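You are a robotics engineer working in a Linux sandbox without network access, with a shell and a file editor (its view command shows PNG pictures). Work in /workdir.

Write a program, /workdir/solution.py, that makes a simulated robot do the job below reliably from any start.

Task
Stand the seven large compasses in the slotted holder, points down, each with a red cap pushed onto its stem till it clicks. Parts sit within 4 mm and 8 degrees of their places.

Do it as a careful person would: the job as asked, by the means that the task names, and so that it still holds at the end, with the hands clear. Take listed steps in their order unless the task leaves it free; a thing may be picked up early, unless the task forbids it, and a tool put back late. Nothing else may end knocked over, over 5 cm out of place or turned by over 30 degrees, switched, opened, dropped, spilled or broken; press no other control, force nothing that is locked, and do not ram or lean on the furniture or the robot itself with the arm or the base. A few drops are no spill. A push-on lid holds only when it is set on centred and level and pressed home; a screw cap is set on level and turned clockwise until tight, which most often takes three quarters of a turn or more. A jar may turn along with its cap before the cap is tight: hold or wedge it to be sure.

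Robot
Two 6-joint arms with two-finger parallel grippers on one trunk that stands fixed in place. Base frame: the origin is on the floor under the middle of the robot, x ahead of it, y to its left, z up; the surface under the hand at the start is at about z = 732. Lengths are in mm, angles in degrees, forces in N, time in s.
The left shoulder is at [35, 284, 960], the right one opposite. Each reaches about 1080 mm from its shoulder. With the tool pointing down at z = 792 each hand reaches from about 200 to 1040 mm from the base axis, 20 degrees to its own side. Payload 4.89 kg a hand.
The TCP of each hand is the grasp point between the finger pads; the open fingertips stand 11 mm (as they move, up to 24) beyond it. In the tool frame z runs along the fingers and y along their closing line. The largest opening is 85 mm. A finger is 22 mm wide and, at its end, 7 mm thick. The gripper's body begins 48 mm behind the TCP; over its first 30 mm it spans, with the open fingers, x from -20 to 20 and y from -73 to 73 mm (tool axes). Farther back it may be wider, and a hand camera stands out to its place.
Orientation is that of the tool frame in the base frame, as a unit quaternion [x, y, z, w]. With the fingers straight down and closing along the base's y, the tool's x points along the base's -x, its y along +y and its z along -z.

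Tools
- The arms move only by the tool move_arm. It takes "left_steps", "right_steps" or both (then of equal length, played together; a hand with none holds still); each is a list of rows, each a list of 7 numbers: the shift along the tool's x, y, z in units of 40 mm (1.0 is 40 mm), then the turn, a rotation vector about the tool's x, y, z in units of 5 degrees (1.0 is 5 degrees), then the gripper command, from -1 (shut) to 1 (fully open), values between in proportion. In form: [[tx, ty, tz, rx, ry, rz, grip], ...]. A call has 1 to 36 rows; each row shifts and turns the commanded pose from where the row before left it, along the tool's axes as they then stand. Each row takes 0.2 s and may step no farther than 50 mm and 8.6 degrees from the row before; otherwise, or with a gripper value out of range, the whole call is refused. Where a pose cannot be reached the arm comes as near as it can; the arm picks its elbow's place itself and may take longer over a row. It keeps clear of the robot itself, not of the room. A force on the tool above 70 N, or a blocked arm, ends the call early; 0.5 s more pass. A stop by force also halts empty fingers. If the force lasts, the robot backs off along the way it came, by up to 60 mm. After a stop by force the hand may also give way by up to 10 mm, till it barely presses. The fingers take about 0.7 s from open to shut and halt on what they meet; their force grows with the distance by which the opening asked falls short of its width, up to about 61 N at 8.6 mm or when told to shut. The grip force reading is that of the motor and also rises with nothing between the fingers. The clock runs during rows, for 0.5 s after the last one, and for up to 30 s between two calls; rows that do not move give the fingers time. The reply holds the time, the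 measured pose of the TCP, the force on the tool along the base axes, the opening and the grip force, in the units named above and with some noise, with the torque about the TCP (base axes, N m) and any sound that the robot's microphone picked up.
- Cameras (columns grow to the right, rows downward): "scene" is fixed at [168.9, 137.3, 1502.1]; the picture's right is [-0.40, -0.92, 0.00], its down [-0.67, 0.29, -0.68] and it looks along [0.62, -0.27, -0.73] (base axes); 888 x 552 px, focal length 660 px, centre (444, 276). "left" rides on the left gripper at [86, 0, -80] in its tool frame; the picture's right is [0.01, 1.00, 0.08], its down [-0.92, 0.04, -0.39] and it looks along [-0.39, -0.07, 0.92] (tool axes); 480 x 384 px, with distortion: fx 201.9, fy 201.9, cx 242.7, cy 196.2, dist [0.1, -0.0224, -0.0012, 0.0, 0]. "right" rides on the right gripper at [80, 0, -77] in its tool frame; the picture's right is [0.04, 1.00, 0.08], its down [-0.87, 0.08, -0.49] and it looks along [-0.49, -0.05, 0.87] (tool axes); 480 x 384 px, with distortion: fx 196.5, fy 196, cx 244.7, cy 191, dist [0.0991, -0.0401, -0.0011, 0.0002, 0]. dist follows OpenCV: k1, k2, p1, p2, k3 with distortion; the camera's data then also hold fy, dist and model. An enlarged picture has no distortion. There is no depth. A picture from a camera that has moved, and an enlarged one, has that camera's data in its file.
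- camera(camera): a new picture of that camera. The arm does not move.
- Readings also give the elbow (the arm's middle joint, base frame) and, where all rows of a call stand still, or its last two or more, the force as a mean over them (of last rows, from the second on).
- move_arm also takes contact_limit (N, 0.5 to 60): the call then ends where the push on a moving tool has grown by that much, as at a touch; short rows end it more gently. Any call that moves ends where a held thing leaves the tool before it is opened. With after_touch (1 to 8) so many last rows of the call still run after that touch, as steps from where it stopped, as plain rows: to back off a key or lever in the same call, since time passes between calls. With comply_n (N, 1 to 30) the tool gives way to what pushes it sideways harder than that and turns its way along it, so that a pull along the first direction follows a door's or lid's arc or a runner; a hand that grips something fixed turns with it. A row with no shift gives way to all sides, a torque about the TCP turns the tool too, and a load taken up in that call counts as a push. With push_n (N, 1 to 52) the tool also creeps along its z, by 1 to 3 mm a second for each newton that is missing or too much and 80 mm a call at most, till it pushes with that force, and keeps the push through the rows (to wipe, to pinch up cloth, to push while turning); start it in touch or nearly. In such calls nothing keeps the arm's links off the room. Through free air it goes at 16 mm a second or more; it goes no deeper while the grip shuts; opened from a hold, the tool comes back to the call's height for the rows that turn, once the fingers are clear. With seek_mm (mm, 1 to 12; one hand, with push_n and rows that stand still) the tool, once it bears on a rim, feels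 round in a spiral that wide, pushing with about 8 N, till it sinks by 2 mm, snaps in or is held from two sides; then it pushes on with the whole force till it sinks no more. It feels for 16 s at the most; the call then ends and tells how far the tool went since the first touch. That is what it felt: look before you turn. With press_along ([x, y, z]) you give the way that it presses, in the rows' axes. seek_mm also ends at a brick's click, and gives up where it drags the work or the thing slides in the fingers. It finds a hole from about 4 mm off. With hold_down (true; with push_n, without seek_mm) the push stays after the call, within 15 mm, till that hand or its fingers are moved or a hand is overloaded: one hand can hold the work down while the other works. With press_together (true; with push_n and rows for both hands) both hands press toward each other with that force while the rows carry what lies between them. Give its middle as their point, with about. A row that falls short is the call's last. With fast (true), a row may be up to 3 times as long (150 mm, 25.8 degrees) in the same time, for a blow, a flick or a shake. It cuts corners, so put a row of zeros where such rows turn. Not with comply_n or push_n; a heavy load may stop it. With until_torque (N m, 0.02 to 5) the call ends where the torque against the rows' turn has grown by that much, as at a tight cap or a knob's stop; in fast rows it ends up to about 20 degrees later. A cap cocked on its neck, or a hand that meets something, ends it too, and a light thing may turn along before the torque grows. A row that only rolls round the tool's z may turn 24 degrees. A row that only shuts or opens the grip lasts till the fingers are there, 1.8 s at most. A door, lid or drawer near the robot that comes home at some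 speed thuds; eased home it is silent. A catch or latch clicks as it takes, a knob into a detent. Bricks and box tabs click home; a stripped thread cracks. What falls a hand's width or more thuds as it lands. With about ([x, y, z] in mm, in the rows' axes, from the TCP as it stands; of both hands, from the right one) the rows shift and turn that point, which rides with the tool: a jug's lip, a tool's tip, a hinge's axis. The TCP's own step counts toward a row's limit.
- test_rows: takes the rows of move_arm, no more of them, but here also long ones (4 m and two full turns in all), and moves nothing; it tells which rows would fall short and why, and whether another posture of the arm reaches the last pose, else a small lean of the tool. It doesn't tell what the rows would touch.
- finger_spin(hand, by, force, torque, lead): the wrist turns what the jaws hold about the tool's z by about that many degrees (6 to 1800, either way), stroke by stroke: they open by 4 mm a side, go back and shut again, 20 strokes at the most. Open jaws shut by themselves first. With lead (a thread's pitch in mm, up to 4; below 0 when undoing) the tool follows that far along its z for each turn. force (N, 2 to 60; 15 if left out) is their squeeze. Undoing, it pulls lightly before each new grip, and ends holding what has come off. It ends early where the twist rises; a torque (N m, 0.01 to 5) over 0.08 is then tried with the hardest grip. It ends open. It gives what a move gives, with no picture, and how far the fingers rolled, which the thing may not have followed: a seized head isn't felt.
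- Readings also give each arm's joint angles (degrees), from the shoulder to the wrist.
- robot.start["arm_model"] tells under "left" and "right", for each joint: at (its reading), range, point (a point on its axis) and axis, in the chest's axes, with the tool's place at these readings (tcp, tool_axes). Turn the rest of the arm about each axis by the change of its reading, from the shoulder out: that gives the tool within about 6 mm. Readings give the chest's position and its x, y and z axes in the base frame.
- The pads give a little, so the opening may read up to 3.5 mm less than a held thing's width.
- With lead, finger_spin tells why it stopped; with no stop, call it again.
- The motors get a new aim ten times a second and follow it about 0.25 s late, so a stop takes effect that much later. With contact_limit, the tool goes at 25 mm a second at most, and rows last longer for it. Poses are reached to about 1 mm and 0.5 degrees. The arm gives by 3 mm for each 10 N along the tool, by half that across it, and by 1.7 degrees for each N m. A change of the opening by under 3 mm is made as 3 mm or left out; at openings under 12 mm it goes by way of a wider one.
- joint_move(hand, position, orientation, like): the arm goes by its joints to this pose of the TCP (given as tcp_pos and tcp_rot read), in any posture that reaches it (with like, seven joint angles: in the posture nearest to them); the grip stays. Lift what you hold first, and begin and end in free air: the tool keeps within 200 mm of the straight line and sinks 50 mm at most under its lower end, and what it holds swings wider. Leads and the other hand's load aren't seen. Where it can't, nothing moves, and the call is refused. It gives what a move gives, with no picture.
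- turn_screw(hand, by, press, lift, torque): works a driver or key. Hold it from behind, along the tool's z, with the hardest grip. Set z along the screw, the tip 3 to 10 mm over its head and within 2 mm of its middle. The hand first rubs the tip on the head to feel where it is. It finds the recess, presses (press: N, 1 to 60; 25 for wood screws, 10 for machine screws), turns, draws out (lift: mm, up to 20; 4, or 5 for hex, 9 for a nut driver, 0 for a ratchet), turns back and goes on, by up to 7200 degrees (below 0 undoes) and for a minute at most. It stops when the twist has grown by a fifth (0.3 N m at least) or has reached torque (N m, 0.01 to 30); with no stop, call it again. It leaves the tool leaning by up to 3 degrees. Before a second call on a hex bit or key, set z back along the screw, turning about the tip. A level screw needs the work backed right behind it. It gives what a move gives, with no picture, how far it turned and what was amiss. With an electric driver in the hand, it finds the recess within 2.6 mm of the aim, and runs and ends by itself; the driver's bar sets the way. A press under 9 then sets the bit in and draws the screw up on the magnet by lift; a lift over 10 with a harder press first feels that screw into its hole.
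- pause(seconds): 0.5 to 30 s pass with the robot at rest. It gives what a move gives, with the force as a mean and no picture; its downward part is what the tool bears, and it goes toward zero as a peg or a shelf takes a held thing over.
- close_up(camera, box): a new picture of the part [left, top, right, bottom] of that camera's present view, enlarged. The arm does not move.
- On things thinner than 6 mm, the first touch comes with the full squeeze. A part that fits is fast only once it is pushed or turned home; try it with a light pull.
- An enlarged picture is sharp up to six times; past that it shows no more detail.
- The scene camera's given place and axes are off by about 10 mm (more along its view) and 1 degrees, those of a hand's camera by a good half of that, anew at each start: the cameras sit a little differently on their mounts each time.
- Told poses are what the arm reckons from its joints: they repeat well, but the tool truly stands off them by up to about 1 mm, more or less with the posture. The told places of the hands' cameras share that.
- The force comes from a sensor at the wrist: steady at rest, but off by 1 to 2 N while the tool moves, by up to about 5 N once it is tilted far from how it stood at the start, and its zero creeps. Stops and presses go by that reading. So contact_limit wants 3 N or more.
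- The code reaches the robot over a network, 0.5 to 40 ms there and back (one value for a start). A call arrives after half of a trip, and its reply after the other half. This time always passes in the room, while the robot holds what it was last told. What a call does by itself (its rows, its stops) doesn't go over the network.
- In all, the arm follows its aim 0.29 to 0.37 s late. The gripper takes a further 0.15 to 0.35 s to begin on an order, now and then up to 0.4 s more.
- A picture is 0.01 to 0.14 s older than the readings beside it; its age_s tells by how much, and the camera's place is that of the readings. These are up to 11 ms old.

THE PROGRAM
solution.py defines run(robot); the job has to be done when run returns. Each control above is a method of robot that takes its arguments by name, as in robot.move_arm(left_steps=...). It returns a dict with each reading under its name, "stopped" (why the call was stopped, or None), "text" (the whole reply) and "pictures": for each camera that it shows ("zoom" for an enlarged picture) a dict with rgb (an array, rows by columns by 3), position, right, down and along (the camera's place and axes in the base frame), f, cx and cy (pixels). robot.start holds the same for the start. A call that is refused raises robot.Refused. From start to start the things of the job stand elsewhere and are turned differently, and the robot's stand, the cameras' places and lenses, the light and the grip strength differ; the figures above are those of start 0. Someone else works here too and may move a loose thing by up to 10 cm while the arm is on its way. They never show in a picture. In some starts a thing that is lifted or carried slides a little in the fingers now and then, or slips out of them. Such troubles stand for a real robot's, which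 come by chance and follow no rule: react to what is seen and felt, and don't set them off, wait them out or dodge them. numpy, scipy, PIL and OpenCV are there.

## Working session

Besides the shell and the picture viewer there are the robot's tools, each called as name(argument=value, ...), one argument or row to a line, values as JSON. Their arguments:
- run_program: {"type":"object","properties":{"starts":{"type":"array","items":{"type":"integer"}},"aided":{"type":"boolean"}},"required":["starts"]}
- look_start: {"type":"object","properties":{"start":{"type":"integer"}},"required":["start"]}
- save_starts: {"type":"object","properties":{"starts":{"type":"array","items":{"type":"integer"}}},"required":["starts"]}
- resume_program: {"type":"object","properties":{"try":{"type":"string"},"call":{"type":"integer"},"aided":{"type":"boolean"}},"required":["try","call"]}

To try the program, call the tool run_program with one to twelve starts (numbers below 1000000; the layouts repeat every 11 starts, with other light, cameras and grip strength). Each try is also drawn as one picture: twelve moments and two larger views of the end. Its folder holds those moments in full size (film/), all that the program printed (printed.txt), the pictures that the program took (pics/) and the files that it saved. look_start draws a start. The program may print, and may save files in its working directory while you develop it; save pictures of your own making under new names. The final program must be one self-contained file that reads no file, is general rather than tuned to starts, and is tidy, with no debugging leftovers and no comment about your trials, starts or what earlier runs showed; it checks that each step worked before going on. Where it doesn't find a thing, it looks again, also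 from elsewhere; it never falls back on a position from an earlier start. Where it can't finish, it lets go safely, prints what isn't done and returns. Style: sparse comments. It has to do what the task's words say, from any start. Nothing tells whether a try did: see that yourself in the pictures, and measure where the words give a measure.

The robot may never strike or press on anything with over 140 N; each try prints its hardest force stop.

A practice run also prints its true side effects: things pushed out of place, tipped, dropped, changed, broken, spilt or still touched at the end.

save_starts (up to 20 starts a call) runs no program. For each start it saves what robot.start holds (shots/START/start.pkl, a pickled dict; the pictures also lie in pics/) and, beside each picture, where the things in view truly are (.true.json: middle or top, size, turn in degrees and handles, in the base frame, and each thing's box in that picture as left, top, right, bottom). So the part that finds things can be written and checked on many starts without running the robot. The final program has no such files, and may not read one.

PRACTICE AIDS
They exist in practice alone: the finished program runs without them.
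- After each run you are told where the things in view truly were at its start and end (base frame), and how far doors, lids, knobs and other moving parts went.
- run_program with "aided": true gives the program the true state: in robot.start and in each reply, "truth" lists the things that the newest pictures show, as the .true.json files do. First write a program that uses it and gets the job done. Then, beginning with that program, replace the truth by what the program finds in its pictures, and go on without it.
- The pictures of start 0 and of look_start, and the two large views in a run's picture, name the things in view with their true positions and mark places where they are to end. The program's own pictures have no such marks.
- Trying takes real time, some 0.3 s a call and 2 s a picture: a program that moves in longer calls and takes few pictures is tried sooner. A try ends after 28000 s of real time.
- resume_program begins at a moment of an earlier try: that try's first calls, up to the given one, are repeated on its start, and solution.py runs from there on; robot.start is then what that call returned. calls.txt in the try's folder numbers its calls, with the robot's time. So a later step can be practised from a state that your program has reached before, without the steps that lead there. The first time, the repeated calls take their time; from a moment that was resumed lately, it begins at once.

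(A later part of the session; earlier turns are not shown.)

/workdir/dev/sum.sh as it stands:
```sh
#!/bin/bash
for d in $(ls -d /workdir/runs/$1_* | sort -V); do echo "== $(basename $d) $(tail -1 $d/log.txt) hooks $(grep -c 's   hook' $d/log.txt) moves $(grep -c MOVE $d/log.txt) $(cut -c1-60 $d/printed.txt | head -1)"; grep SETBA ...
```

run_program(
  starts=[52,50,54,55,56,57,59,60,62,63,64,69],
)

```text
start 52: the program ran to its end; ended at 999 s after 592 calls; force stops 0; side effects: none; picture: runs/044_start52/film.png
truly, at the start (base frame, mm): large compass middle [773.0, 225.0, 742.0], turned -96.0 degrees; large compass middle [743.0, 173.0, 742.0], turned 89.0 degrees; large compass middle [724.0, 141.0, 742.0], turned -97.0 degrees; large compass middle [737.0, 102.0, 742.0], turned -102.0 degrees; large compass middle [748.0, 47.0, 742.0], turned 87.0 degrees; large compass middle [726.0, -4.0, 742.0], turned -106.0 degrees; large compass middle [734.0, -52.0, 742.0], turned -99.0 degrees; red cap middle [903.0, -245.0, 726.0], turned -117.0 degrees; red cap middle [813.0, -245.0, 731.0], turned -143.0 degrees; red cap middle [869.0, -127.0, 726.0], turned -73.0 degrees; red cap middle [654.0, -293.0, 726.0], turned -102.0 degrees; red cap middle [701.0, -346.0, 726.0], turned 45.0 degrees; red cap middle [718.0, -87.0, 726.0], turned 172.0 degrees; red cap middle [795.0, -132.0, 731.0], turned 172.0 degrees; pencil leg middle [746.0, 224.0, 742.0], turned to -0.0 degrees (shut 0.0, open 60.0); pencil leg middle [717.0, 178.0, 742.0], turned to 0.0 degrees (shut 0.0, open 60.0)
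truly, at the end (base frame, mm): large compass middle [953.0, -34.0, 812.0], turned -92.0 degrees; large compass middle [951.0, -124.0, 812.0], turned 89.0 degrees; large compass middle [957.0, 56.0, 812.0], turned -92.0 degrees; large compass middle [952.0, -79.0, 812.0], turned -91.0 degrees; large compass middle [955.0, 11.0, 812.0], turned 88.0 degrees; large compass middle [949.0, -169.0, 812.0], turned -92.0 degrees; large compass middle [959.0, 101.0, 812.0], turned -92.0 degrees; red cap middle [952.0, -79.0, 882.0], turned -158.0 degrees; red cap middle [951.0, -124.0, 882.0], turned -136.0 degrees; red cap middle [959.0, 101.0, 882.0], turned 134.0 degrees; red cap middle [953.0, -34.0, 882.0], turned -160.0 degrees; red cap middle [955.0, 11.0, 882.0], turned -173.0 degrees; red cap middle [957.0, 56.0, 882.0], turned -158.0 degrees; red cap middle [949.0, -169.0, 882.0], turned -125.0 degrees
truly, parts that move: pencil leg turns from 0 (shut) to 60 (open) degrees: -0 at the start, -0 to -0 on the way, 0 at the end; pencil leg turns from 0 (shut) to 60 (open) degrees: 0 at the start, 0 to 0 on the way, 0 at the end; pencil leg turns from 0 (shut) to 60 (open) degrees: 0 at the start, 0 to 0 on the way, 0 at the end; pencil leg turns from 0 (shut) to 60 (open) degrees: 0 at the start, 0 to 0 on the way, 0 at the end; pencil leg turns from 0 (shut) to 60 (open) degrees: 0 at the start, 0 to 0 on the way, 0 at the end; pencil leg turns from 0 (shut) to 60 (open) degrees: -0 at the start, -0 to -0 on the way, -0 at the end; pencil leg turns from 0 (shut) to 60 (open) degrees: 0 at the start, 0 to 0 on the way, 0 at the end; pencil leg turns from 0 (shut) to 60 (open) degrees: 0 at the start, 0 to 0 on the way, 0 at the end
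Done: seven compasses stand in the holder, each with its cap clicked on.

start 50: the program ran to its end; ended at 1504 s after 929 calls; force stops 0; side effects: none; picture: runs/044_start50/film.png
truly, at the start (base frame, mm): large compass middle [1023.0, -168.0, 758.0], turned 175.0 degrees; large compass middle [976.0, -160.0, 758.0], turned 2.0 degrees; large compass middle [918.0, -126.0, 758.0], turned 179.0 degrees; large compass middle [879.0, -147.0, 758.0], turned -176.0 degrees; large compass middle [842.0, -149.0, 758.0], turned -12.0 degrees; large compass middle [801.0, -137.0, 758.0], turned 170.0 degrees; large compass middle [764.0, -124.0, 758.0], turned 171.0 degrees; red cap middle [666.0, -5.0, 743.0], turned 92.0 degrees; red cap middle [567.0, -111.0, 749.0], turned 143.0 degrees; red cap middle [425.0, -252.0, 743.0], turned -115.0 degrees; red cap middle [600.0, -31.0, 743.0], turned -31.0 degrees; red cap middle [609.0, -230.0, 743.0], turned 32.0 degrees; red cap middle [695.0, -209.0, 743.0], turned 170.0 degrees; red cap middle [600.0, 68.0, 743.0], turned 2.0 degrees; leaflet middle [641.0, -451.0, 867.0], turned 176.0 degrees; peg board middle [580.0, -138.0, 744.0], turned 177.0 degrees
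truly, at the end (base frame, mm): large compass middle [803.0, -281.0, 829.0], turned -180.0 degrees; large compass middle [577.0, -278.0, 829.0], turned -2.0 degrees; large compass middle [622.0, -278.0, 829.0], turned 179.0 degrees; large compass middle [757.0, -281.0, 829.0], turned 179.0 degrees; large compass middle [849.0, -279.0, 829.0], turned -1.0 degrees; large compass middle [712.0, -279.0, 829.0], turned 178.0 degrees; large compass middle [667.0, -280.0, 829.0], turned 177.0 degrees; red cap middle [577.0, -278.0, 899.0], turned 66.0 degrees; red cap middle [757.0, -281.0, 899.0], turned 21.0 degrees; red cap middle [712.0, -279.0, 899.0], turned 127.0 degrees; red cap middle [667.0, -280.0, 899.0], turned 65.0 degrees; red cap middle [849.0, -279.0, 899.0], turned 95.0 degrees; red cap middle [803.0, -281.0, 899.0], turned 80.0 degrees; red cap middle [622.0, -278.0, 899.0], turned 69.0 degrees; pencil leg middle [582.0, -278.0, 802.0], turned to 0.1 degrees (shut 0.0, open 60.0); pencil leg middle [618.0, -278.0, 802.0], turned to 0.0 degrees (shut 0.0, open 60.0)
truly, parts that move: pencil leg turns from 0 (shut) to 60 (open) degrees: -0 at the start, -0 to -0 on the way, 0 at the end; pencil leg turns from 0 (shut) to 60 (open) degrees: 0 at the start, 0 to 0 on the way, 0 at the end; pencil leg turns from 0 (shut) to 60 (open) degrees: 0 at the start, 0 to 0 on the way, 0 at the end; pencil leg turns from 0 (shut) to 60 (open) degrees: 0 at the start, 0 to 0.1 on the way, 0.1 at the end; pencil leg turns from 0 (shut) to 60 (open) degrees: 0 at the start, 0 to 0 on the way, 0 at the end; pencil leg turns from 0 (shut) to 60 (open) degrees: 0 at the start, 0 to 0 on the way, 0 at the end; pencil leg turns from 0 (shut) to 60 (open) degrees: 0 at the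 start, 0 to 0 on the way, 0 at the end; pencil leg turns from 0 (shut) to 60 (open) degrees: 0.1 at the start, 0.1 to 0.1 on the way, 0.1 at the end
Done: seven compasses stand in the holder, each with its cap clicked on.

start 54: the program ran to its end; ended at 1282 s after 658 calls; force stops 0; side effects: none; picture: runs/044_start54/film.png
truly, at the start (base frame, mm): large compass middle [980.0, -40.0, 753.0], turned -171.0 degrees; large compass middle [942.0, -56.0, 752.0], turned 0.0 degrees; large compass middle [903.0, -66.0, 752.0], turned 173.0 degrees; large compass middle [858.0, -58.0, 752.0], turned -179.0 degrees; large compass middle [809.0, -66.0, 752.0], turned 6.0 degrees; large compass middle [773.0, -51.0, 753.0], turned -176.0 degrees; large compass middle [715.0, -73.0, 752.0], turned 172.0 degrees; red cap middle [627.0, -186.0, 736.0], turned -166.0 degrees; red cap middle [710.0, -198.0, 736.0], turned 178.0 degrees; red cap middle [444.0, -35.0, 736.0], turned 152.0 degrees; red cap middle [541.0, -54.0, 742.0], turned -98.0 degrees; red cap middle [435.0, -168.0, 736.0], turned 67.0 degrees; red cap middle [659.0, 29.0, 736.0], turned -104.0 degrees; red cap middle [467.0, -281.0, 736.0], turned 64.0 degrees; leaflet middle [840.0, -440.0, 858.0], turned 172.0 degrees; peg board middle [586.0, -59.0, 737.0], turned -177.0 degrees
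truly, at the end (base frame, mm): large compass middle [842.0, -262.0, 822.0], turned -179.0 degrees; large compass middle [572.0, -264.0, 822.0], turned 0.0 degrees; large compass middle [708.0, -262.0, 822.0], turned -180.0 degrees; large compass middle [753.0, -262.0, 822.0], turned 180.0 degrees; large compass middle [618.0, -264.0, 822.0], turned 1.0 degrees; large compass middle [662.0, -262.0, 822.0], turned -180.0 degrees; large compass middle [798.0, -262.0, 822.0], turned 178.0 degrees; red cap middle [753.0, -262.0, 893.0], turned 32.0 degrees; red cap middle [842.0, -262.0, 893.0], turned 77.0 degrees; red cap middle [708.0, -262.0, 893.0], turned 66.0 degrees; red cap middle [572.0, -264.0, 893.0], turned 89.0 degrees; red cap middle [662.0, -262.0, 893.0], turned 78.0 degrees; red cap middle [618.0, -264.0, 893.0], turned 47.0 degrees; red cap middle [798.0, -262.0, 893.0], turned 101.0 degrees; pencil leg middle [576.0, -264.0, 795.0], turned to 0.0 degrees (shut 0.0, open 60.0); pencil leg middle [622.0, -264.0, 795.0], turned to -0.0 degrees (shut 0.0, open 60.0)
truly, parts that move: pencil leg turns from 0 (shut) to 60 (open) degrees: -0 at the start, -0 to -0 on the way, 0 at the end; pencil leg turns from 0 (shut) to 60 (open) degrees: 0 at the start, 0 to 0 on the way, 0 at the end; pencil leg turns from 0 (shut) to 60 (open) degrees: -0 at the start, -0 to -0 on the way, -0 at the end; pencil leg turns from 0 (shut) to 60 (open) degrees: -0 at the start, -0 to -0 on the way, -0 at the end; pencil leg turns from 0 (shut) to 60 (open) degrees: -0 at the start, -0 to -0 on the way, -0 at the end; pencil leg turns from 0 (shut) to 60 (open) degrees: -0 at the start, -0 to -0 on the way, 0 at the end; pencil leg turns from 0 (shut) to 60 (open) degrees: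 0 at the start, 0 to 0 on the way, 0 at the end; pencil leg turns from 0 (shut) to 60 (open) degrees: -0 at the start, -0 to -0 on the way, 0 at the end
Done: seven compasses stand in the holder, each with its cap clicked on.

start 55: the program ran to its end; ended at 1021 s after 556 calls; force stops 0; side effects: none; picture: runs/044_start55/film.png
truly, at the start (base frame, mm): large compass middle [988.0, -44.0, 750.0], turned 174.0 degrees; large compass middle [948.0, -63.0, 750.0], turned -7.0 degrees; large compass middle [888.0, -60.0, 750.0], turned -171.0 degrees; large compass middle [851.0, -52.0, 750.0], turned 178.0 degrees; large compass middle [818.0, -48.0, 750.0], turned -11.0 degrees; large compass middle [773.0, -36.0, 750.0], turned 173.0 degrees; large compass middle [726.0, -48.0, 750.0], turned 177.0 degrees; red cap middle [659.0, -26.0, 736.0], turned 152.0 degrees; red cap middle [776.0, -215.0, 736.0], turned -105.0 degrees; red cap middle [449.0, -103.0, 736.0], turned -83.0 degrees; red cap middle [575.0, -223.0, 736.0], turned 111.0 degrees; red cap middle [755.0, -254.0, 742.0], turned -48.0 degrees; red cap middle [513.0, -122.0, 742.0], turned 51.0 degrees; red cap middle [431.0, -282.0, 736.0], turned 93.0 degrees; leaflet middle [752.0, -470.0, 855.0], turned -174.0 degrees; peg board middle [579.0, -106.0, 737.0], turned 167.0 degrees
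truly, at the end (base frame, mm): large compass middle [594.0, -284.0, 822.0], turned -179.0 degrees; large compass middle [684.0, -282.0, 822.0], turned 1.0 degrees; large compass middle [819.0, -279.0, 822.0], turned -179.0 degrees; large compass middle [864.0, -279.0, 822.0], turned -179.0 degrees; large compass middle [728.0, -282.0, 822.0], turned -1.0 degrees; large compass middle [640.0, -282.0, 822.0], turned -179.0 degrees; large compass middle [774.0, -281.0, 822.0], turned -179.0 degrees; red cap middle [640.0, -282.0, 893.0], turned 78.0 degrees; red cap middle [728.0, -282.0, 893.0], turned 67.0 degrees; red cap middle [819.0, -279.0, 893.0], turned 104.0 degrees; red cap middle [684.0, -282.0, 893.0], turned 68.0 degrees; red cap middle [774.0, -281.0, 893.0], turned 102.0 degrees; red cap middle [864.0, -279.0, 893.0], turned 66.0 degrees; red cap middle [594.0, -284.0, 893.0], turned 67.0 degrees; pencil leg middle [589.0, -284.0, 795.0], turned to 0.0 degrees (shut 0.0, open 60.0); pencil leg middle [635.0, -282.0, 795.0], turned to 0.1 degrees (shut 0.0, open 60.0)
truly, parts that move: pencil leg turns from 0 (shut) to 60 (open) degrees: -0 at the start, -0 to 0.3 on the way, 0.3 at the end; pencil leg turns from 0 (shut) to 60 (open) degrees: -0 at the start, -0 to -0 on the way, -0 at the end; pencil leg turns from 0 (shut) to 60 (open) degrees: 0 at the start, 0 to 0 on the way, 0 at the end; pencil leg turns from 0 (shut) to 60 (open) degrees: -0 at the start, -0 to -0 on the way, -0 at the end; pencil leg turns from 0 (shut) to 60 (open) degrees: 0 at the start, 0 to 0 on the way, 0 at the end; pencil leg turns from 0 (shut) to 60 (open) degrees: 0 at the start, 0 to 0 on the way, 0 at the end; pencil leg turns from 0 (shut) to 60 (open) degrees: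 -0 at the start, -0 to -0 on the way, -0 at the end; pencil leg turns from 0 (shut) to 60 (open) degrees: -0 at the start, -0 to -0 on the way, -0 at the end
Done: seven compasses stand in the holder, each with its cap clicked on.

start 56: the program ran to its end; ended at 1261 s after 764 calls; force stops 0; side effects: none; picture: runs/044_start56/film.png
truly, at the start (base frame, mm): large compass middle [727.0, 326.0, 740.0], turned -79.0 degrees; large compass middle [740.0, 264.0, 740.0], turned 99.0 degrees; large compass middle [727.0, 225.0, 740.0], turned -85.0 degrees; large compass middle [727.0, 187.0, 740.0], turned -99.0 degrees; large compass middle [728.0, 148.0, 740.0], turned 77.0 degrees; large compass middle [695.0, 100.0, 740.0], turned -86.0 degrees; large compass middle [724.0, 58.0, 740.0], turned -98.0 degrees; red cap middle [665.0, -270.0, 725.0], turned -99.0 degrees; red cap middle [791.0, -315.0, 725.0], turned -69.0 degrees; red cap middle [669.0, -156.0, 725.0], turned -34.0 degrees; red cap middle [828.0, -76.0, 725.0], turned 54.0 degrees; red cap middle [773.0, -242.0, 731.0], turned 44.0 degrees; red cap middle [752.0, -17.0, 725.0], turned -117.0 degrees; red cap middle [690.0, -117.0, 731.0], turned 90.0 degrees; peg board middle [751.0, -175.0, 726.0], turned -74.0 degrees; pencil leg middle [702.0, 317.0, 740.0], turned to 0.0 degrees (shut 0.0, open 60.0)
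truly, at the end (base frame, mm): large compass middle [901.0, -8.0, 811.0], turned -91.0 degrees; large compass middle [903.0, 80.0, 811.0], turned 88.0 degrees; large compass middle [902.0, 36.0, 811.0], turned -97.0 degrees; large compass middle [898.0, -98.0, 811.0], turned -92.0 degrees; large compass middle [898.0, -54.0, 811.0], turned 88.0 degrees; large compass middle [905.0, 125.0, 811.0], turned -92.0 degrees; large compass middle [897.0, -143.0, 811.0], turned -92.0 degrees; red cap middle [901.0, -8.0, 881.0], turned -159.0 degrees; red cap middle [898.0, -54.0, 881.0], turned -134.0 degrees; red cap middle [898.0, -98.0, 881.0], turned -159.0 degrees; red cap middle [903.0, 80.0, 881.0], turned 175.0 degrees; red cap middle [905.0, 125.0, 881.0], turned -139.0 degrees; red cap middle [897.0, -143.0, 881.0], turned -159.0 degrees; red cap middle [902.0, 36.0, 881.0], turned -121.0 degrees
truly, parts that move: pencil leg turns from 0 (shut) to 60 (open) degrees: 0 at the start, 0 to 0.2 on the way, 0 at the end; pencil leg turns from 0 (shut) to 60 (open) degrees: 0 at the start, 0 to 0 on the way, 0 at the end; pencil leg turns from 0 (shut) to 60 (open) degrees: 0 at the start, 0 to 0 on the way, 0 at the end; pencil leg turns from 0 (shut) to 60 (open) degrees: 0 at the start, 0 to 0 on the way, 0 at the end; pencil leg turns from 0 (shut) to 60 (open) degrees: 0 at the start, 0 to 0 on the way, 0 at the end; pencil leg turns from 0 (shut) to 60 (open) degrees: 0 at the start, 0 to 0 on the way, 0 at the end; pencil leg turns from 0 (shut) to 60 (open) degrees: 0 at the start, 0 to 0 on the way, 0 at the end; pencil leg turns from 0 (shut) to 60 (open) degrees: 0 at the start, 0 to 0 on the way, 0 at the end
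Done: seven compasses stand in the holder, each with its cap clicked on.

start 57: the program ran to its end; ended at 1510 s after 917 calls; force stops 0; side effects: none; picture: runs/044_start57/film.png
truly, at the start (base frame, mm): large compass middle [1015.0, -58.0, 757.0], turned 175.0 degrees; large compass middle [984.0, -39.0, 757.0], turned -17.0 degrees; large compass middle [935.0, -41.0, 757.0], turned 164.0 degrees; large compass middle [899.0, -28.0, 757.0], turned 167.0 degrees; large compass middle [867.0, -9.0, 757.0], turned -20.0 degrees; large compass middle [827.0, 4.0, 757.0], turned 163.0 degrees; large compass middle [788.0, 17.0, 757.0], turned 161.0 degrees; red cap middle [617.0, -82.0, 741.0], turned 130.0 degrees; red cap middle [511.0, -251.0, 741.0], turned -8.0 degrees; red cap middle [702.0, -158.0, 741.0], turned 73.0 degrees; red cap middle [523.0, -20.0, 741.0], turned -27.0 degrees; red cap middle [699.0, -122.0, 741.0], turned 131.0 degrees; red cap middle [590.0, -132.0, 741.0], turned 97.0 degrees; red cap middle [650.0, -119.0, 741.0], turned -58.0 degrees; peg board middle [641.0, 38.0, 742.0], turned 21.0 degrees
truly, at the end (base frame, mm): large compass middle [755.0, -192.0, 827.0], turned -174.0 degrees; large compass middle [889.0, -179.0, 827.0], turned 6.0 degrees; large compass middle [845.0, -183.0, 827.0], turned -174.0 degrees; large compass middle [800.0, -188.0, 827.0], turned -174.0 degrees; large compass middle [709.0, -197.0, 827.0], turned 6.0 degrees; large compass middle [665.0, -203.0, 827.0], turned -174.0 degrees; large compass middle [621.0, -205.0, 827.0], turned -174.0 degrees; red cap middle [709.0, -197.0, 897.0], turned 69.0 degrees; red cap middle [755.0, -192.0, 897.0], turned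 104.0 degrees; red cap middle [889.0, -179.0, 897.0], turned 127.0 degrees; red cap middle [800.0, -188.0, 897.0], turned 66.0 degrees; red cap middle [621.0, -205.0, 897.0], turned 167.0 degrees; red cap middle [665.0, -203.0, 897.0], turned 84.0 degrees; red cap middle [845.0, -183.0, 897.0], turned 165.0 degrees; pencil leg middle [616.0, -206.0, 800.0], turned to -0.0 degrees (shut 0.0, open 60.0); pencil leg middle [661.0, -203.0, 800.0], turned to 0.0 degrees (shut 0.0, open 60.0)
truly, parts that move: pencil leg turns from 0 (shut) to 60 (open) degrees: -0 at the start, -0 to 1 on the way, 0 at the end; pencil leg turns from 0 (shut) to 60 (open) degrees: -0 at the start, -0 to -0 on the way, 0 at the end; pencil leg turns from 0 (shut) to 60 (open) degrees: -0 at the start, -0 to -0 on the way, 0 at the end; pencil leg turns from 0 (shut) to 60 (open) degrees: 0 at the start, 0 to 0 on the way, 0 at the end; pencil leg turns from 0 (shut) to 60 (open) degrees: 0 at the start, 0 to 0 on the way, 0 at the end; pencil leg turns from 0 (shut) to 60 (open) degrees: 0 at the start, 0 to 0 on the way, 0 at the end; pencil leg turns from 0 (shut) to 60 (open) degrees: 0 at the start, 0 to 0 on the way, -0 at the end; pencil leg turns from 0 (shut) to 60 (open) degrees: 0 at the start, 0 to 0 on the way, 0 at the end
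Done: seven compasses stand in the holder, each with its cap clicked on.

start 59: the program ran to its end; ended at 1188 s after 687 calls; force stops 0; side effects: none; picture: runs/044_start59/film.png
truly, at the start (base frame, mm): large compass middle [1023.0, -137.0, 756.0], turned -178.0 degrees; large compass middle [987.0, -117.0, 759.0], turned -2.0 degrees; large compass middle [951.0, -124.0, 759.0], turned 171.0 degrees; large compass middle [901.0, -115.0, 759.0], turned 179.0 degrees; large compass middle [851.0, -123.0, 759.0], turned 5.0 degrees; large compass middle [815.0, -114.0, 759.0], turned 180.0 degrees; large compass middle [768.0, -91.0, 759.0], turned -178.0 degrees; red cap middle [674.0, -36.0, 743.0], turned 9.0 degrees; red cap middle [613.0, -58.0, 743.0], turned -130.0 degrees; red cap middle [694.0, -91.0, 743.0], turned 1.0 degrees; red cap middle [527.0, -51.0, 743.0], turned 50.0 degrees; red cap middle [629.0, -257.0, 747.0], turned 122.0 degrees; red cap middle [529.0, -92.0, 743.0], turned 109.0 degrees; red cap middle [523.0, -344.0, 743.0], turned 127.0 degrees; leaflet middle [770.0, -456.0, 863.0], turned 179.0 degrees; peg board middle [513.0, -153.0, 744.0], turned -178.0 degrees
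truly, at the end (base frame, mm): large compass middle [867.0, -293.0, 829.0], turned 179.0 degrees; large compass middle [642.0, -291.0, 829.0], turned 0.0 degrees; large compass middle [598.0, -292.0, 829.0], turned 179.0 degrees; large compass middle [778.0, -294.0, 829.0], turned 180.0 degrees; large compass middle [687.0, -291.0, 829.0], turned -1.0 degrees; large compass middle [733.0, -291.0, 829.0], turned 179.0 degrees; large compass middle [822.0, -293.0, 829.0], turned 180.0 degrees; red cap middle [733.0, -291.0, 900.0], turned 90.0 degrees; red cap middle [642.0, -291.0, 900.0], turned 121.0 degrees; red cap middle [778.0, -294.0, 900.0], turned 77.0 degrees; red cap middle [687.0, -291.0, 900.0], turned 68.0 degrees; red cap middle [867.0, -293.0, 900.0], turned 111.0 degrees; red cap middle [822.0, -293.0, 900.0], turned 80.0 degrees; red cap middle [598.0, -292.0, 900.0], turned 76.0 degrees; pencil leg middle [594.0, -292.0, 802.0], turned to 0.0 degrees (shut 0.0, open 60.0); pencil leg middle [646.0, -291.0, 802.0], turned to 0.0 degrees (shut 0.0, open 60.0)
truly, parts that move: pencil leg turns from 0 (shut) to 60 (open) degrees: 0 at the start, 0 to 0.2 on the way, 0 at the end; pencil leg turns from 0 (shut) to 60 (open) degrees: 0 at the start, 0 to 0 on the way, 0 at the end; pencil leg turns from 0 (shut) to 60 (open) degrees: 0 at the start, 0 to 0 on the way, -0 at the end; pencil leg turns from 0 (shut) to 60 (open) degrees: 0 at the start, 0 to 0 on the way, -0 at the end; pencil leg turns from 0 (shut) to 60 (open) degrees: 0 at the start, 0 to 0 on the way, 0 at the end; pencil leg turns from 0 (shut) to 60 (open) degrees: 0 at the start, 0 to 0 on the way, 0 at the end; pencil leg turns from 0 (shut) to 60 (open) degrees: 0 at the start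, 0 to 0 on the way, 0 at the end; pencil leg turns from 0 (shut) to 60 (open) degrees: 0 at the start, 0 to 0 on the way, 0 at the end
Done: seven compasses stand in the holder, each with its cap clicked on.

start 60: the program ran to its end; ended at 1416 s after 842 calls; force stops 0; side effects: none; picture: runs/044_start60/film.png
truly, at the start (base frame, mm): large compass middle [1061.0, -200.0, 750.0], turned -176.0 degrees; large compass middle [1026.0, -202.0, 750.0], turned -6.0 degrees; large compass middle [981.0, -199.0, 750.0], turned 176.0 degrees; large compass middle [937.0, -202.0, 750.0], turned -176.0 degrees; large compass middle [900.0, -205.0, 750.0], turned -6.0 degrees; large compass middle [850.0, -188.0, 750.0], turned 176.0 degrees; large compass middle [807.0, -184.0, 750.0], turned 174.0 degrees; red cap middle [534.0, -180.0, 741.0], turned -180.0 degrees; red cap middle [529.0, -295.0, 735.0], turned -21.0 degrees; red cap middle [516.0, -234.0, 741.0], turned 126.0 degrees; red cap middle [514.0, -346.0, 735.0], turned 74.0 degrees; red cap middle [412.0, -154.0, 735.0], turned 49.0 degrees; red cap middle [435.0, -264.0, 735.0], turned 131.0 degrees; red cap middle [718.0, -265.0, 735.0], turned -97.0 degrees; leaflet middle [610.0, -542.0, 868.0], turned -173.0 degrees; peg board middle [574.0, -202.0, 736.0], turned -168.0 degrees
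truly, at the end (base frame, mm): large compass middle [785.0, -348.0, 821.0], turned -179.0 degrees; large compass middle [830.0, -347.0, 821.0], turned 0.0 degrees; large compass middle [695.0, -350.0, 821.0], turned -180.0 degrees; large compass middle [739.0, -349.0, 821.0], turned 179.0 degrees; large compass middle [874.0, -347.0, 821.0], turned 1.0 degrees; large compass middle [604.0, -351.0, 821.0], turned 179.0 degrees; large compass middle [649.0, -350.0, 821.0], turned 179.0 degrees; red cap middle [739.0, -349.0, 891.0], turned 146.0 degrees; red cap middle [830.0, -347.0, 891.0], turned 112.0 degrees; red cap middle [604.0, -351.0, 891.0], turned 111.0 degrees; red cap middle [874.0, -347.0, 891.0], turned 91.0 degrees; red cap middle [695.0, -350.0, 891.0], turned 89.0 degrees; red cap middle [649.0, -350.0, 891.0], turned 66.0 degrees; red cap middle [785.0, -348.0, 891.0], turned 17.0 degrees; pencil leg middle [599.0, -351.0, 794.0], turned to 0.2 degrees (shut 0.0, open 60.0); pencil leg middle [645.0, -350.0, 794.0], turned to 0.0 degrees (shut 0.0, open 60.0)
truly, parts that move: pencil leg turns from 0 (shut) to 60 (open) degrees: -0 at the start, -0 to 0.2 on the way, 0 at the end; pencil leg turns from 0 (shut) to 60 (open) degrees: -0 at the start, -0 to -0 on the way, 0 at the end; pencil leg turns from 0 (shut) to 60 (open) degrees: -0 at the start, -0 to -0 on the way, 0 at the end; pencil leg turns from 0 (shut) to 60 (open) degrees: 0 at the start, 0 to 0 on the way, 0 at the end; pencil leg turns from 0 (shut) to 60 (open) degrees: -0 at the start, -0 to -0 on the way, -0 at the end; pencil leg turns from 0 (shut) to 60 (open) degrees: 0 at the start, 0 to 0 on the way, 0 at the end; pencil leg turns from 0 (shut) to 60 (open) degrees: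 0 at the start, 0 to 0 on the way, 0 at the end; pencil leg turns from 0 (shut) to 60 (open) degrees: 0 at the start, 0 to 0 on the way, 0 at the end
Done: seven compasses stand in the holder, each with its cap clicked on.

start 62: the program ran to its end; ended at 1869 s after 1133 calls; force stops 0; side effects: none; picture: runs/044_start62/film.png
truly, at the start (base frame, mm): large compass middle [1048.0, -234.0, 752.0], turned 155.0 degrees; large compass middle [1012.0, -212.0, 752.0], turned -22.0 degrees; large compass middle [971.0, -190.0, 752.0], turned 160.0 degrees; large compass middle [929.0, -181.0, 752.0], turned 159.0 degrees; large compass middle [886.0, -178.0, 752.0], turned -15.0 degrees; large compass middle [855.0, -147.0, 752.0], turned 147.0 degrees; large compass middle [809.0, -148.0, 752.0], turned 148.0 degrees; red cap middle [676.0, -248.0, 743.0], turned 170.0 degrees; red cap middle [445.0, -132.0, 737.0], turned -71.0 degrees; red cap middle [618.0, -118.0, 737.0], turned -13.0 degrees; red cap middle [612.0, -162.0, 737.0], turned 20.0 degrees; red cap middle [717.0, -191.0, 737.0], turned 120.0 degrees; red cap middle [712.0, -58.0, 737.0], turned 20.0 degrees; red cap middle [538.0, -290.0, 743.0], turned 155.0 degrees; peg board middle [599.0, -245.0, 738.0], turned -155.0 degrees; leaflet middle [801.0, -537.0, 864.0], turned -179.0 degrees
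truly, at the end (base frame, mm): large compass middle [828.0, -353.0, 822.0], turned -177.0 degrees; large compass middle [875.0, -349.0, 822.0], turned 3.0 degrees; large compass middle [784.0, -355.0, 822.0], turned -176.0 degrees; large compass middle [694.0, -360.0, 822.0], turned -176.0 degrees; large compass middle [739.0, -360.0, 822.0], turned 4.0 degrees; large compass middle [649.0, -365.0, 822.0], turned -179.0 degrees; large compass middle [918.0, -348.0, 822.0], turned -178.0 degrees; red cap middle [739.0, -360.0, 893.0], turned 130.0 degrees; red cap middle [828.0, -353.0, 893.0], turned 81.0 degrees; red cap middle [784.0, -355.0, 893.0], turned 81.0 degrees; red cap middle [918.0, -348.0, 893.0], turned 70.0 degrees; red cap middle [875.0, -349.0, 893.0], turned 93.0 degrees; red cap middle [694.0, -360.0, 893.0], turned 86.0 degrees; red cap middle [649.0, -365.0, 893.0], turned 62.0 degrees; pencil leg middle [645.0, -365.0, 796.0], turned to 0.2 degrees (shut 0.0, open 60.0); pencil leg middle [689.0, -361.0, 796.0], turned to 0.0 degrees (shut 0.0, open 60.0)
truly, parts that move: pencil leg turns from 0 (shut) to 60 (open) degrees: -0 at the start, -0 to 0.9 on the way, -0 at the end; pencil leg turns from 0 (shut) to 60 (open) degrees: -0 at the start, -0 to -0 on the way, 0 at the end; pencil leg turns from 0 (shut) to 60 (open) degrees: 0 at the start, 0 to 0 on the way, 0 at the end; pencil leg turns from 0 (shut) to 60 (open) degrees: -0 at the start, -0 to -0 on the way, 0 at the end; pencil leg turns from 0 (shut) to 60 (open) degrees: 0 at the start, 0 to 0 on the way, 0 at the end; pencil leg turns from 0 (shut) to 60 (open) degrees: -0 at the start, -0 to -0 on the way, -0 at the end; pencil leg turns from 0 (shut) to 60 (open) degrees: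 0 at the start, 0 to 0 on the way, 0 at the end; pencil leg turns from 0 (shut) to 60 (open) degrees: 0 at the start, 0 to 0 on the way, 0 at the end
Done: seven compasses stand in the holder, each with its cap clicked on.

start 63: the program ran to its end; ended at 907 s after 516 calls; force stops 0; side effects: none; picture: runs/044_start63/film.png
truly, at the start (base frame, mm): large compass middle [773.0, 225.0, 742.0], turned -96.0 degrees; large compass middle [743.0, 173.0, 742.0], turned 89.0 degrees; large compass middle [724.0, 141.0, 742.0], turned -97.0 degrees; large compass middle [737.0, 102.0, 742.0], turned -102.0 degrees; large compass middle [748.0, 47.0, 742.0], turned 87.0 degrees; large compass middle [726.0, -4.0, 742.0], turned -106.0 degrees; large compass middle [734.0, -52.0, 742.0], turned -99.0 degrees; red cap middle [903.0, -245.0, 726.0], turned -117.0 degrees; red cap middle [813.0, -245.0, 731.0], turned -143.0 degrees; red cap middle [869.0, -127.0, 726.0], turned -73.0 degrees; red cap middle [654.0, -293.0, 726.0], turned -102.0 degrees; red cap middle [701.0, -346.0, 726.0], turned 45.0 degrees; red cap middle [718.0, -87.0, 726.0], turned 172.0 degrees; red cap middle [795.0, -132.0, 731.0], turned 172.0 degrees; pencil leg middle [746.0, 224.0, 742.0], turned to -0.0 degrees (shut 0.0, open 60.0); pencil leg middle [717.0, 178.0, 742.0], turned to 0.0 degrees (shut 0.0, open 60.0)
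truly, at the end (base frame, mm): large compass middle [953.0, -34.0, 812.0], turned -92.0 degrees; large compass middle [952.0, -125.0, 812.0], turned 88.0 degrees; large compass middle [956.0, 54.0, 812.0], turned -92.0 degrees; large compass middle [952.0, -79.0, 812.0], turned -92.0 degrees; large compass middle [955.0, 11.0, 812.0], turned 88.0 degrees; large compass middle [950.0, -171.0, 812.0], turned -93.0 degrees; large compass middle [959.0, 99.0, 812.0], turned -93.0 degrees; red cap middle [953.0, -34.0, 882.0], turned -167.0 degrees; red cap middle [950.0, -171.0, 882.0], turned -124.0 degrees; red cap middle [959.0, 99.0, 882.0], turned -178.0 degrees; red cap middle [952.0, -79.0, 882.0], turned -161.0 degrees; red cap middle [952.0, -125.0, 882.0], turned -160.0 degrees; red cap middle [956.0, 54.0, 882.0], turned -157.0 degrees; red cap middle [955.0, 11.0, 882.0], turned -137.0 degrees
truly, parts that move: pencil leg turns from 0 (shut) to 60 (open) degrees: -0 at the start, -0 to -0 on the way, 0 at the end; pencil leg turns from 0 (shut) to 60 (open) degrees: 0 at the start, 0 to 0 on the way, 0 at the end; pencil leg turns from 0 (shut) to 60 (open) degrees: -0 at the start, -0 to -0 on the way, -0 at the end; pencil leg turns from 0 (shut) to 60 (open) degrees: -0 at the start, -0 to -0 on the way, 0 at the end; pencil leg turns from 0 (shut) to 60 (open) degrees: 0 at the start, 0 to 0 on the way, 0 at the end; pencil leg turns from 0 (shut) to 60 (open) degrees: -0 at the start, -0 to -0 on the way, -0 at the end; pencil leg turns from 0 (shut) to 60 (open) degrees: 0 at the start, 0 to 0 on the way, 0 at the end; pencil leg turns from 0 (shut) to 60 (open) degrees: 0 at the start, 0 to 0 on the way, 0 at the end
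Done: seven compasses stand in the holder, each with its cap clicked on.

start 64: the program ran to its end; ended at 1109 s after 628 calls; force stops 0; side effects: none; picture: runs/044_start64/film.png
truly, at the start (base frame, mm): large compass middle [1014.0, -180.0, 754.0], turned 148.0 degrees; large compass middle [983.0, -169.0, 754.0], turned -42.0 degrees; large compass middle [929.0, -146.0, 754.0], turned 151.0 degrees; large compass middle [907.0, -123.0, 754.0], turned 141.0 degrees; large compass middle [855.0, -104.0, 754.0], turned -27.0 degrees; large compass middle [816.0, -75.0, 754.0], turned 146.0 degrees; large compass middle [775.0, -61.0, 754.0], turned 145.0 degrees; red cap middle [476.0, 58.0, 738.0], turned -86.0 degrees; red cap middle [573.0, -23.0, 738.0], turned 24.0 degrees; red cap middle [613.0, 94.0, 738.0], turned 57.0 degrees; red cap middle [534.0, -190.0, 738.0], turned 155.0 degrees; red cap middle [413.0, -205.0, 738.0], turned 111.0 degrees; red cap middle [505.0, 28.0, 738.0], turned 110.0 degrees; red cap middle [828.0, 34.0, 738.0], turned 148.0 degrees; leaflet middle [646.0, -423.0, 867.0], turned -175.0 degrees; pencil leg middle [787.0, -36.0, 754.0], turned to 0.0 degrees (shut 0.0, open 60.0)
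truly, at the end (base frame, mm): large compass middle [753.0, -260.0, 824.0], turned 180.0 degrees; large compass middle [662.0, -260.0, 824.0], turned -1.0 degrees; large compass middle [798.0, -261.0, 824.0], turned 180.0 degrees; large compass middle [708.0, -260.0, 824.0], turned -180.0 degrees; large compass middle [844.0, -260.0, 824.0], turned 0.0 degrees; large compass middle [617.0, -261.0, 824.0], turned -180.0 degrees; large compass middle [573.0, -260.0, 824.0], turned 179.0 degrees; red cap middle [617.0, -261.0, 894.0], turned 77.0 degrees; red cap middle [708.0, -260.0, 894.0], turned 113.0 degrees; red cap middle [798.0, -261.0, 894.0], turned 94.0 degrees; red cap middle [753.0, -260.0, 894.0], turned 78.0 degrees; red cap middle [573.0, -260.0, 894.0], turned -171.0 degrees; red cap middle [662.0, -260.0, 894.0], turned 67.0 degrees; red cap middle [844.0, -260.0, 894.0], turned 88.0 degrees; pencil leg middle [613.0, -261.0, 797.0], turned to 0.0 degrees (shut 0.0, open 60.0); leaflet middle [646.0, -423.0, 867.0], turned -175.0 degrees
truly, parts that move: pencil leg turns from 0 (shut) to 60 (open) degrees: 0 at the start, 0 to 0.1 on the way, 0 at the end; pencil leg turns from 0 (shut) to 60 (open) degrees: 0 at the start, 0 to 0 on the way, 0 at the end; pencil leg turns from 0 (shut) to 60 (open) degrees: 0 at the start, 0 to 0 on the way, -0 at the end; pencil leg turns from 0 (shut) to 60 (open) degrees: 0 at the start, 0 to 0 on the way, 0 at the end; pencil leg turns from 0 (shut) to 60 (open) degrees: 0 at the start, 0 to 0 on the way, 0 at the end; pencil leg turns from 0 (shut) to 60 (open) degrees: -0 at the start, -0 to -0 on the way, 0 at the end; pencil leg turns from 0 (shut) to 60 (open) degrees: 0 at the start, 0 to 0 on the way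, -0 at the end; pencil leg turns from 0 (shut) to 60 (open) degrees: 0 at the start, 0 to 0 on the way, -0 at the end
Done: seven compasses stand in the holder, each with its cap clicked on.

start 69: the program ran to its end; ended at 1866 s after 1032 calls; force stops 0; side effects: none; picture: runs/044_start69/film.png
truly, at the start (base frame, mm): large compass middle [1067.0, -266.0, 759.0], turned 162.0 degrees; large compass middle [1014.0, -238.0, 758.0], turned -5.0 degrees; large compass middle [974.0, -254.0, 759.0], turned 172.0 degrees; large compass middle [936.0, -248.0, 759.0], turned 164.0 degrees; large compass middle [887.0, -227.0, 759.0], turned -7.0 degrees; large compass middle [836.0, -214.0, 758.0], turned 172.0 degrees; large compass middle [792.0, -217.0, 759.0], turned 168.0 degrees; red cap middle [698.0, -248.0, 744.0], turned 145.0 degrees; red cap middle [541.0, -366.0, 744.0], turned -179.0 degrees; red cap middle [616.0, -300.0, 750.0], turned -177.0 degrees; red cap middle [699.0, -144.0, 744.0], turned 105.0 degrees; red cap middle [865.0, -382.0, 744.0], turned 112.0 degrees; red cap middle [633.0, -126.0, 744.0], turned 43.0 degrees; red cap middle [559.0, -246.0, 750.0], turned 30.0 degrees; peg board middle [562.0, -274.0, 745.0], turned 172.0 degrees
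truly, at the end (base frame, mm): large compass middle [832.0, -427.0, 830.0], turned 177.0 degrees; large compass middle [877.0, -425.0, 830.0], turned 1.0 degrees; large compass middle [606.0, -433.0, 830.0], turned -179.0 degrees; large compass middle [787.0, -429.0, 830.0], turned -178.0 degrees; large compass middle [652.0, -432.0, 830.0], turned 8.0 degrees; large compass middle [740.0, -431.0, 830.0], turned -179.0 degrees; large compass middle [697.0, -430.0, 830.0], turned 180.0 degrees; red cap middle [740.0, -431.0, 900.0], turned 140.0 degrees; red cap middle [787.0, -429.0, 900.0], turned -11.0 degrees; red cap middle [624.0, -195.0, 750.0], turned -15.0 degrees; red cap middle [606.0, -433.0, 900.0], turned 152.0 degrees; red cap middle [832.0, -427.0, 900.0], turned -162.0 degrees; red cap middle [652.0, -432.0, 900.0], turned 80.0 degrees; red cap middle [697.0, -430.0, 900.0], turned 52.0 degrees; pencil leg middle [601.0, -433.0, 803.0], turned to 0.0 degrees (shut 0.0, open 60.0); peg board middle [563.0, -276.0, 745.0], turned 171.0 degrees
truly, parts that move: pencil leg turns from 0 (shut) to 60 (open) degrees: 0 at the start, 0 to 0 on the way, 0 at the end; pencil leg turns from 0 (shut) to 60 (open) degrees: 0 at the start, 0 to 0 on the way, 0 at the end; pencil leg turns from 0 (shut) to 60 (open) degrees: 0 at the start, 0 to 0 on the way, 0 at the end; pencil leg turns from 0 (shut) to 60 (open) degrees: 0 at the start, 0 to 0 on the way, 0 at the end; pencil leg turns from 0 (shut) to 60 (open) degrees: 0 at the start, 0 to 0 on the way, 0 at the end; pencil leg turns from 0 (shut) to 60 (open) degrees: -0 at the start, -0 to -0 on the way, -0 at the end; pencil leg turns from 0 (shut) to 60 (open) degrees: 0 at the start, 0 to 0 on the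 way, 0 at the end; pencil leg turns from 0 (shut) to 60 (open) degrees: -0 at the start, -0 to -0 on the way, -0 at the end
Not done: 0 slots are empty, 1 caps are not clicked on and 2 compasses are not squared up (no part is found that can be taken).
```

```bash
cd /workdir && grep -l FORCED runs/044_*/log.txt | tr '\n' ' '; echo; dev/sum.sh 044 12
```

```text
runs/044_start54/log.txt runs/044_start56/log.txt runs/044_start59/log.txt runs/044_start62/log.txt 
== 044_start50 c929 1503s real 1394 hooks 11 moves 8 Done: seven compasses stand in the holder, each with its cap
c103 152s  the place can't be reached with this hold [stand correct]
c652 1084s  the cap has shifted in the fingers [w cap_on]
== 044_start52 c592 998s real 886 hooks 7 moves 1 Done: seven compasses stand in the holder, each with its cap
== 044_start54 c658 1282s real 1124 hooks 7 moves 3 Done: seven compasses stand in the holder, each with its cap
== 044_start55 c556 1021s real 935 hooks 7 moves 0 Done: seven compasses stand in the holder, each with its cap
== 044_start56 c764 1261s real 1114 hooks 8 moves 2 Done: seven compasses stand in the holder, each with its cap
c473 791s  the cap has shifted in the fingers [w cap_on]
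c477 803s  the thing left the fingers [reach checked]
== 044_start57 c917 1509s real 1345 hooks 13 moves 6 Done: seven compasses stand in the holder, each with its cap
c622 1014s  no room to tilt the cap [cap_on hook]
== 044_start59 c687 1187s real 1017 hooks 7 moves 3 Done: seven compasses stand in the holder, each with its cap
== 044_start60 c842 1416s real 1281 hooks 13 moves 9 Done: seven compasses stand in the holder, each with its cap
== 044_start62 c1133 1869s real 1623 hooks 13 moves 6 Done: seven compasses stand in the holder, each with its cap
c102 176s  the place can't be reached with this hold [stand correct]
c482 853s  the fingers met something [fit_one take]
c971 1622s  no room to tilt the cap [cap_on hook]
== 044_start63 c516 907s real 813 hooks 7 moves 1 Done: seven compasses stand in the holder, each with its cap
== 044_start64 c628 1108s real 973 hooks 7 moves 3 Done: seven compasses stand in the holder, each with its cap
== 044_start69 c1032 1866s real 1524 hooks 11 moves 25 Not done: 0 slots are empty, 1 caps are not clicked on and 2
c684 1297s  no part is found that can be taken [w work]
```

```bash
cd /workdir && grep -E "PLAN|MOVE|SETBACK|stock|take |width|put down" runs/044_start69/log.txt | cut -c1-190 | tail -50
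```

```text
c510 975s take cap right [48 0 None] 20 depth 4.00 3.21 True [1.00 -0.90 -1.20] [-0.60 0.68 -0.23]
c511 976s   width 9.20 [0.80 -0.90 -2.10]
c570 1072s MOVE [541 -367 745] right [0 0 0] 3.61 13.61 slot 4
c577 1092s take cap right [0 0 0] 20 depth 4.00 4.59 True [0.60 0.20 0.80] [0.12 0.57 0.02]
c578 1094s   width 9.20 [0.90 0.30 0.80]
c582 1105s put down [429 -360 745] -1.55 False
c587 1110s PLAN [430 -355 744] right [48 0 None] 4.55 4.64 slot 4
c593 1120s take cap right [48 0 None] 20 depth 4.00 2.69 True [1.40 0.60 1.30] [0.55 0.77 -0.23]
c594 1122s   width 8.80 [1.70 0.40 1.40]
c627 1173s MOVE [865 -383 745] right [-20 0 90] 9.62 19.62 slot 5
c633 1192s take cap right [-20 0 90] 32 depth -2.00 0.86 False [1.40 -0.90 0.80] [0.07 -0.23 0.22]
c634 1194s   width 20.90 [0.00 -0.90 2.20]
c638 1208s put down [866 -69.22 745] -1.24 False
c646 1223s PLAN [855 -76.61 745] right [38 0 None] 2.94 6.26 slot 5
c651 1236s take cap right [38 0 None] 20 depth 4.00 2.86 True [1.40 -1.40 -0.10] [-0.08 0.03 -0.01]
c652 1238s   width 8.80 [1.30 -1.40 -0.70]
c684 1297s SETBACK no part is found that can be taken [run w work]
c730 1371s stock compass []
c732 1371s stock cap [[624 -196 751]]
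c732 1371s MOVE [624 -196 751] right [0 0 0] 0.00 10.00 slot 6
c735 1379s MOVE [623 -197 749] right [0 0 90] 3.00 13.00 slot 6
c739 1390s MOVE [624 -195 752] right [0 0 90] 6.00 16.00 slot 6
c744 1399s take cap right [0 0 90] 20 depth 8.00 8.33 False [0.60 0.10 -0.20] [0.56 -0.06 0.29]
c745 1401s   width 9.20 [0.50 0.00 -0.40]
c749 1414s put down [625 -195 751] 0.10 True
c754 1420s MOVE [625 -195 751] right [0 0 90] 9.01 19.01 slot 6
c799 1481s stock compass []
c803 1489s stock cap [[625 -196 751]]
c803 1489s MOVE [625 -196 751] right [0 0 180] 12.00 22.00 slot 6
c807 1499s MOVE [625 -196 750] left [0 0 90] 15.01 25.01 slot 6
c812 1512s MOVE [624 -195 750] right [0 0 90] 18.67 28.67 slot 6
c817 1526s MOVE [624 -195 752] right [-20 0 90] 24.79 34.79 slot 6
c867 1598s stock compass []
c869 1598s stock cap [[624 -196 751]]
c869 1598s MOVE [624 -196 751] right [20 0 180] 27.07 37.07 slot 6
c872 1605s MOVE [625 -194 749] right [0 0 270] 27.05 37.05 slot 6
c875 1611s MOVE [625 -198 749] right [-20 0 270] 33.39 43.39 slot 6
c878 1616s MOVE [627 -197 750] right [20 0 180] 35.71 45.71 slot 6
c925 1682s stock compass []
c929 1691s stock cap [[625 -196 751]]
c929 1691s MOVE [625 -196 751] right [20 0 90] 40.11 50.11 slot 6
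c933 1703s MOVE [624 -195 751] left [0 0 270] 41.79 51.79 slot 6
c939 1717s MOVE [624 -196 750] right [-20 0 90] 45.62 55.62 slot 6
c943 1730s MOVE [624 -196 752] right [-20 0 180] 49.25 59.25 slot 6
c990 1798s stock compass []
c992 1798s stock cap [[624 -196 751]]
c992 1798s MOVE [624 -196 751] right [-20 0 90] 52.60 62.60 slot 6
c995 1807s MOVE [624 -194 750] right [20 0 270] 55.71 65.71 slot 6
c999 1819s MOVE [624 -196 750] right [20 0 90] 57.41 67.41 slot 6
c1003 1829s MOVE [624 -195 751] right [-20 0 90] 61.41 71.41 slot 6
```

```bash
cd /workdir && grep -E "PLAN|MOVE|SETBACK|stock|take cap|put down" runs/044_start69/log.txt | cut -c1-190 | sed -n 2,32p; grep -E "^c7(3|4)[0-9] " runs/044_start69/log.txt | cut -c1-150
```

```text
c60 67s stock cap [[865 -384 745] [616 -301 750] [559 -248 751] [698 -250 745] [541 -367 745] [633 -127 745] [699 -145 745]]
c60 67s PLAN [786 -255 760] right [28 9 None] 3.88 5.27 slot 2
c83 117s PLAN [832 -252 759] right [28 9 None] 3.68 4.97 slot 3
c107 192s PLAN [970 -291 758] right [28 0 None] 3.08 6.94 slot 0
c129 246s PLAN [883 -265 759] right [20 18 None] 5.39 7.04 slot 1
c150 298s MOVE [927 -285 757] right [0 0 0] 0.00 10.00 slot 4
c164 338s put down [896 -49.89 748] -1.26 False
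c169 344s PLAN [896 -50.61 746] right [48 0 None] 5.49 6.65 slot 4
c193 395s MOVE [1058 -303 756] right [12 -20 0] 6.18 16.18 slot 5
c206 436s put down [956 -79.37 749] -1.66 False
c211 442s PLAN [956 -79.34 746] right [48 0 None] 4.62 5.76 slot 5
c234 490s MOVE [1011 -276 758] right [0 -15 0] 2.02 12.02 slot 6
c247 528s put down [895 -49.77 750] -0.66 False
c252 534s PLAN [896 -48.91 746] right [48 0 None] 5.17 6.39 slot 6
c284 595s PLAN [616 -301 750] left [38 0 None] 2.09 2.11 slot 1
c292 618s take cap left [38 0 None] 20 depth 4.00 3.26 True [0.70 -0.70 -0.10] [-0.49 1.30 -0.05]
c344 688s PLAN [699 -145 745] right [38 0 None] 2.67 3.00 slot 0
c351 707s take cap right [38 0 None] 20 depth 4.00 3.19 True [1.90 -1.20 -1.10] [0.05 0.42 -0.04]
c384 758s PLAN [632 -127 745] left [25 0 None] 3.30 3.30 slot 1
c389 770s take cap left [25 0 None] 20 depth 4.00 3.96 True [-0.20 0.80 2.00] [-0.07 -0.06 -0.01]
c463 873s PLAN [559 -248 751] right [48 0 None] 3.66 3.75 slot 2
c469 894s take cap right [48 0 None] 20 depth 4.00 3.31 True [2.10 0.50 -0.30] [-0.01 -0.00 0.00]
c502 950s PLAN [698 -250 745] right [48 0 None] 4.36 4.45 slot 3
c510 975s take cap right [48 0 None] 20 depth 4.00 3.21 True [1.00 -0.90 -1.20] [-0.60 0.68 -0.23]
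c570 1072s MOVE [541 -367 745] right [0 0 0] 3.61 13.61 slot 4
c577 1092s take cap right [0 0 0] 20 depth 4.00 4.59 True [0.60 0.20 0.80] [0.12 0.57 0.02]
c582 1105s put down [429 -360 745] -1.55 False
c587 1110s PLAN [430 -355 744] right [48 0 None] 4.55 4.64 slot 4
c593 1120s take cap right [48 0 None] 20 depth 4.00 2.69 True [1.40 0.60 1.30] [0.55 0.77 -0.23]
c627 1173s MOVE [865 -383 745] right [-20 0 90] 9.62 19.62 slot 5
c633 1192s take cap right [-20 0 90] 32 depth -2.00 0.86 False [1.40 -0.90 0.80] [0.07 -0.23 0.22]
c730 1371s stock compass []
c732 1371s   settle cap [625 -196 754] [0.91 0.42 -0.00] [0.17 0.59]
c732 1371s   settle cap [624 -197 753] [0.84 0.33 -0.43] [0.19 0.91]
c732 1371s   settle cap [624 -196 751] [0.00 0.02 1.00] [1.00 1.00]
c732 1371s stock cap [[624 -196 751]]
c732 1371s MOVE [624 -196 751] right [0 0 0] 0.00 10.00 slot 6
c735 1379s   settle cap [623 -197 749] [-0.01 -0.01 -1.00] [1.00]
c735 1379s MOVE [623 -197 749] right [0 0 90] 3.00 13.00 slot 6
c739 1390s   settle cap [624 -195 752] [-0.01 0.04 -1.00] [0.97]
c739 1390s MOVE [624 -195 752] right [0 0 90] 6.00 16.00 slot 6
c742 1395s   settle cap [624 -195 751] [0.01 0.00 -1.00] [0.97]
c744 1399s take cap right [0 0 90] 20 depth 8.00 8.33 False [0.60 0.10 -0.20] [0.56 -0.06 0.29]
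c745 1401s   width 9.20 [0.50 0.00 -0.40]
c749 1414s put down [625 -195 751] 0.10 True
```

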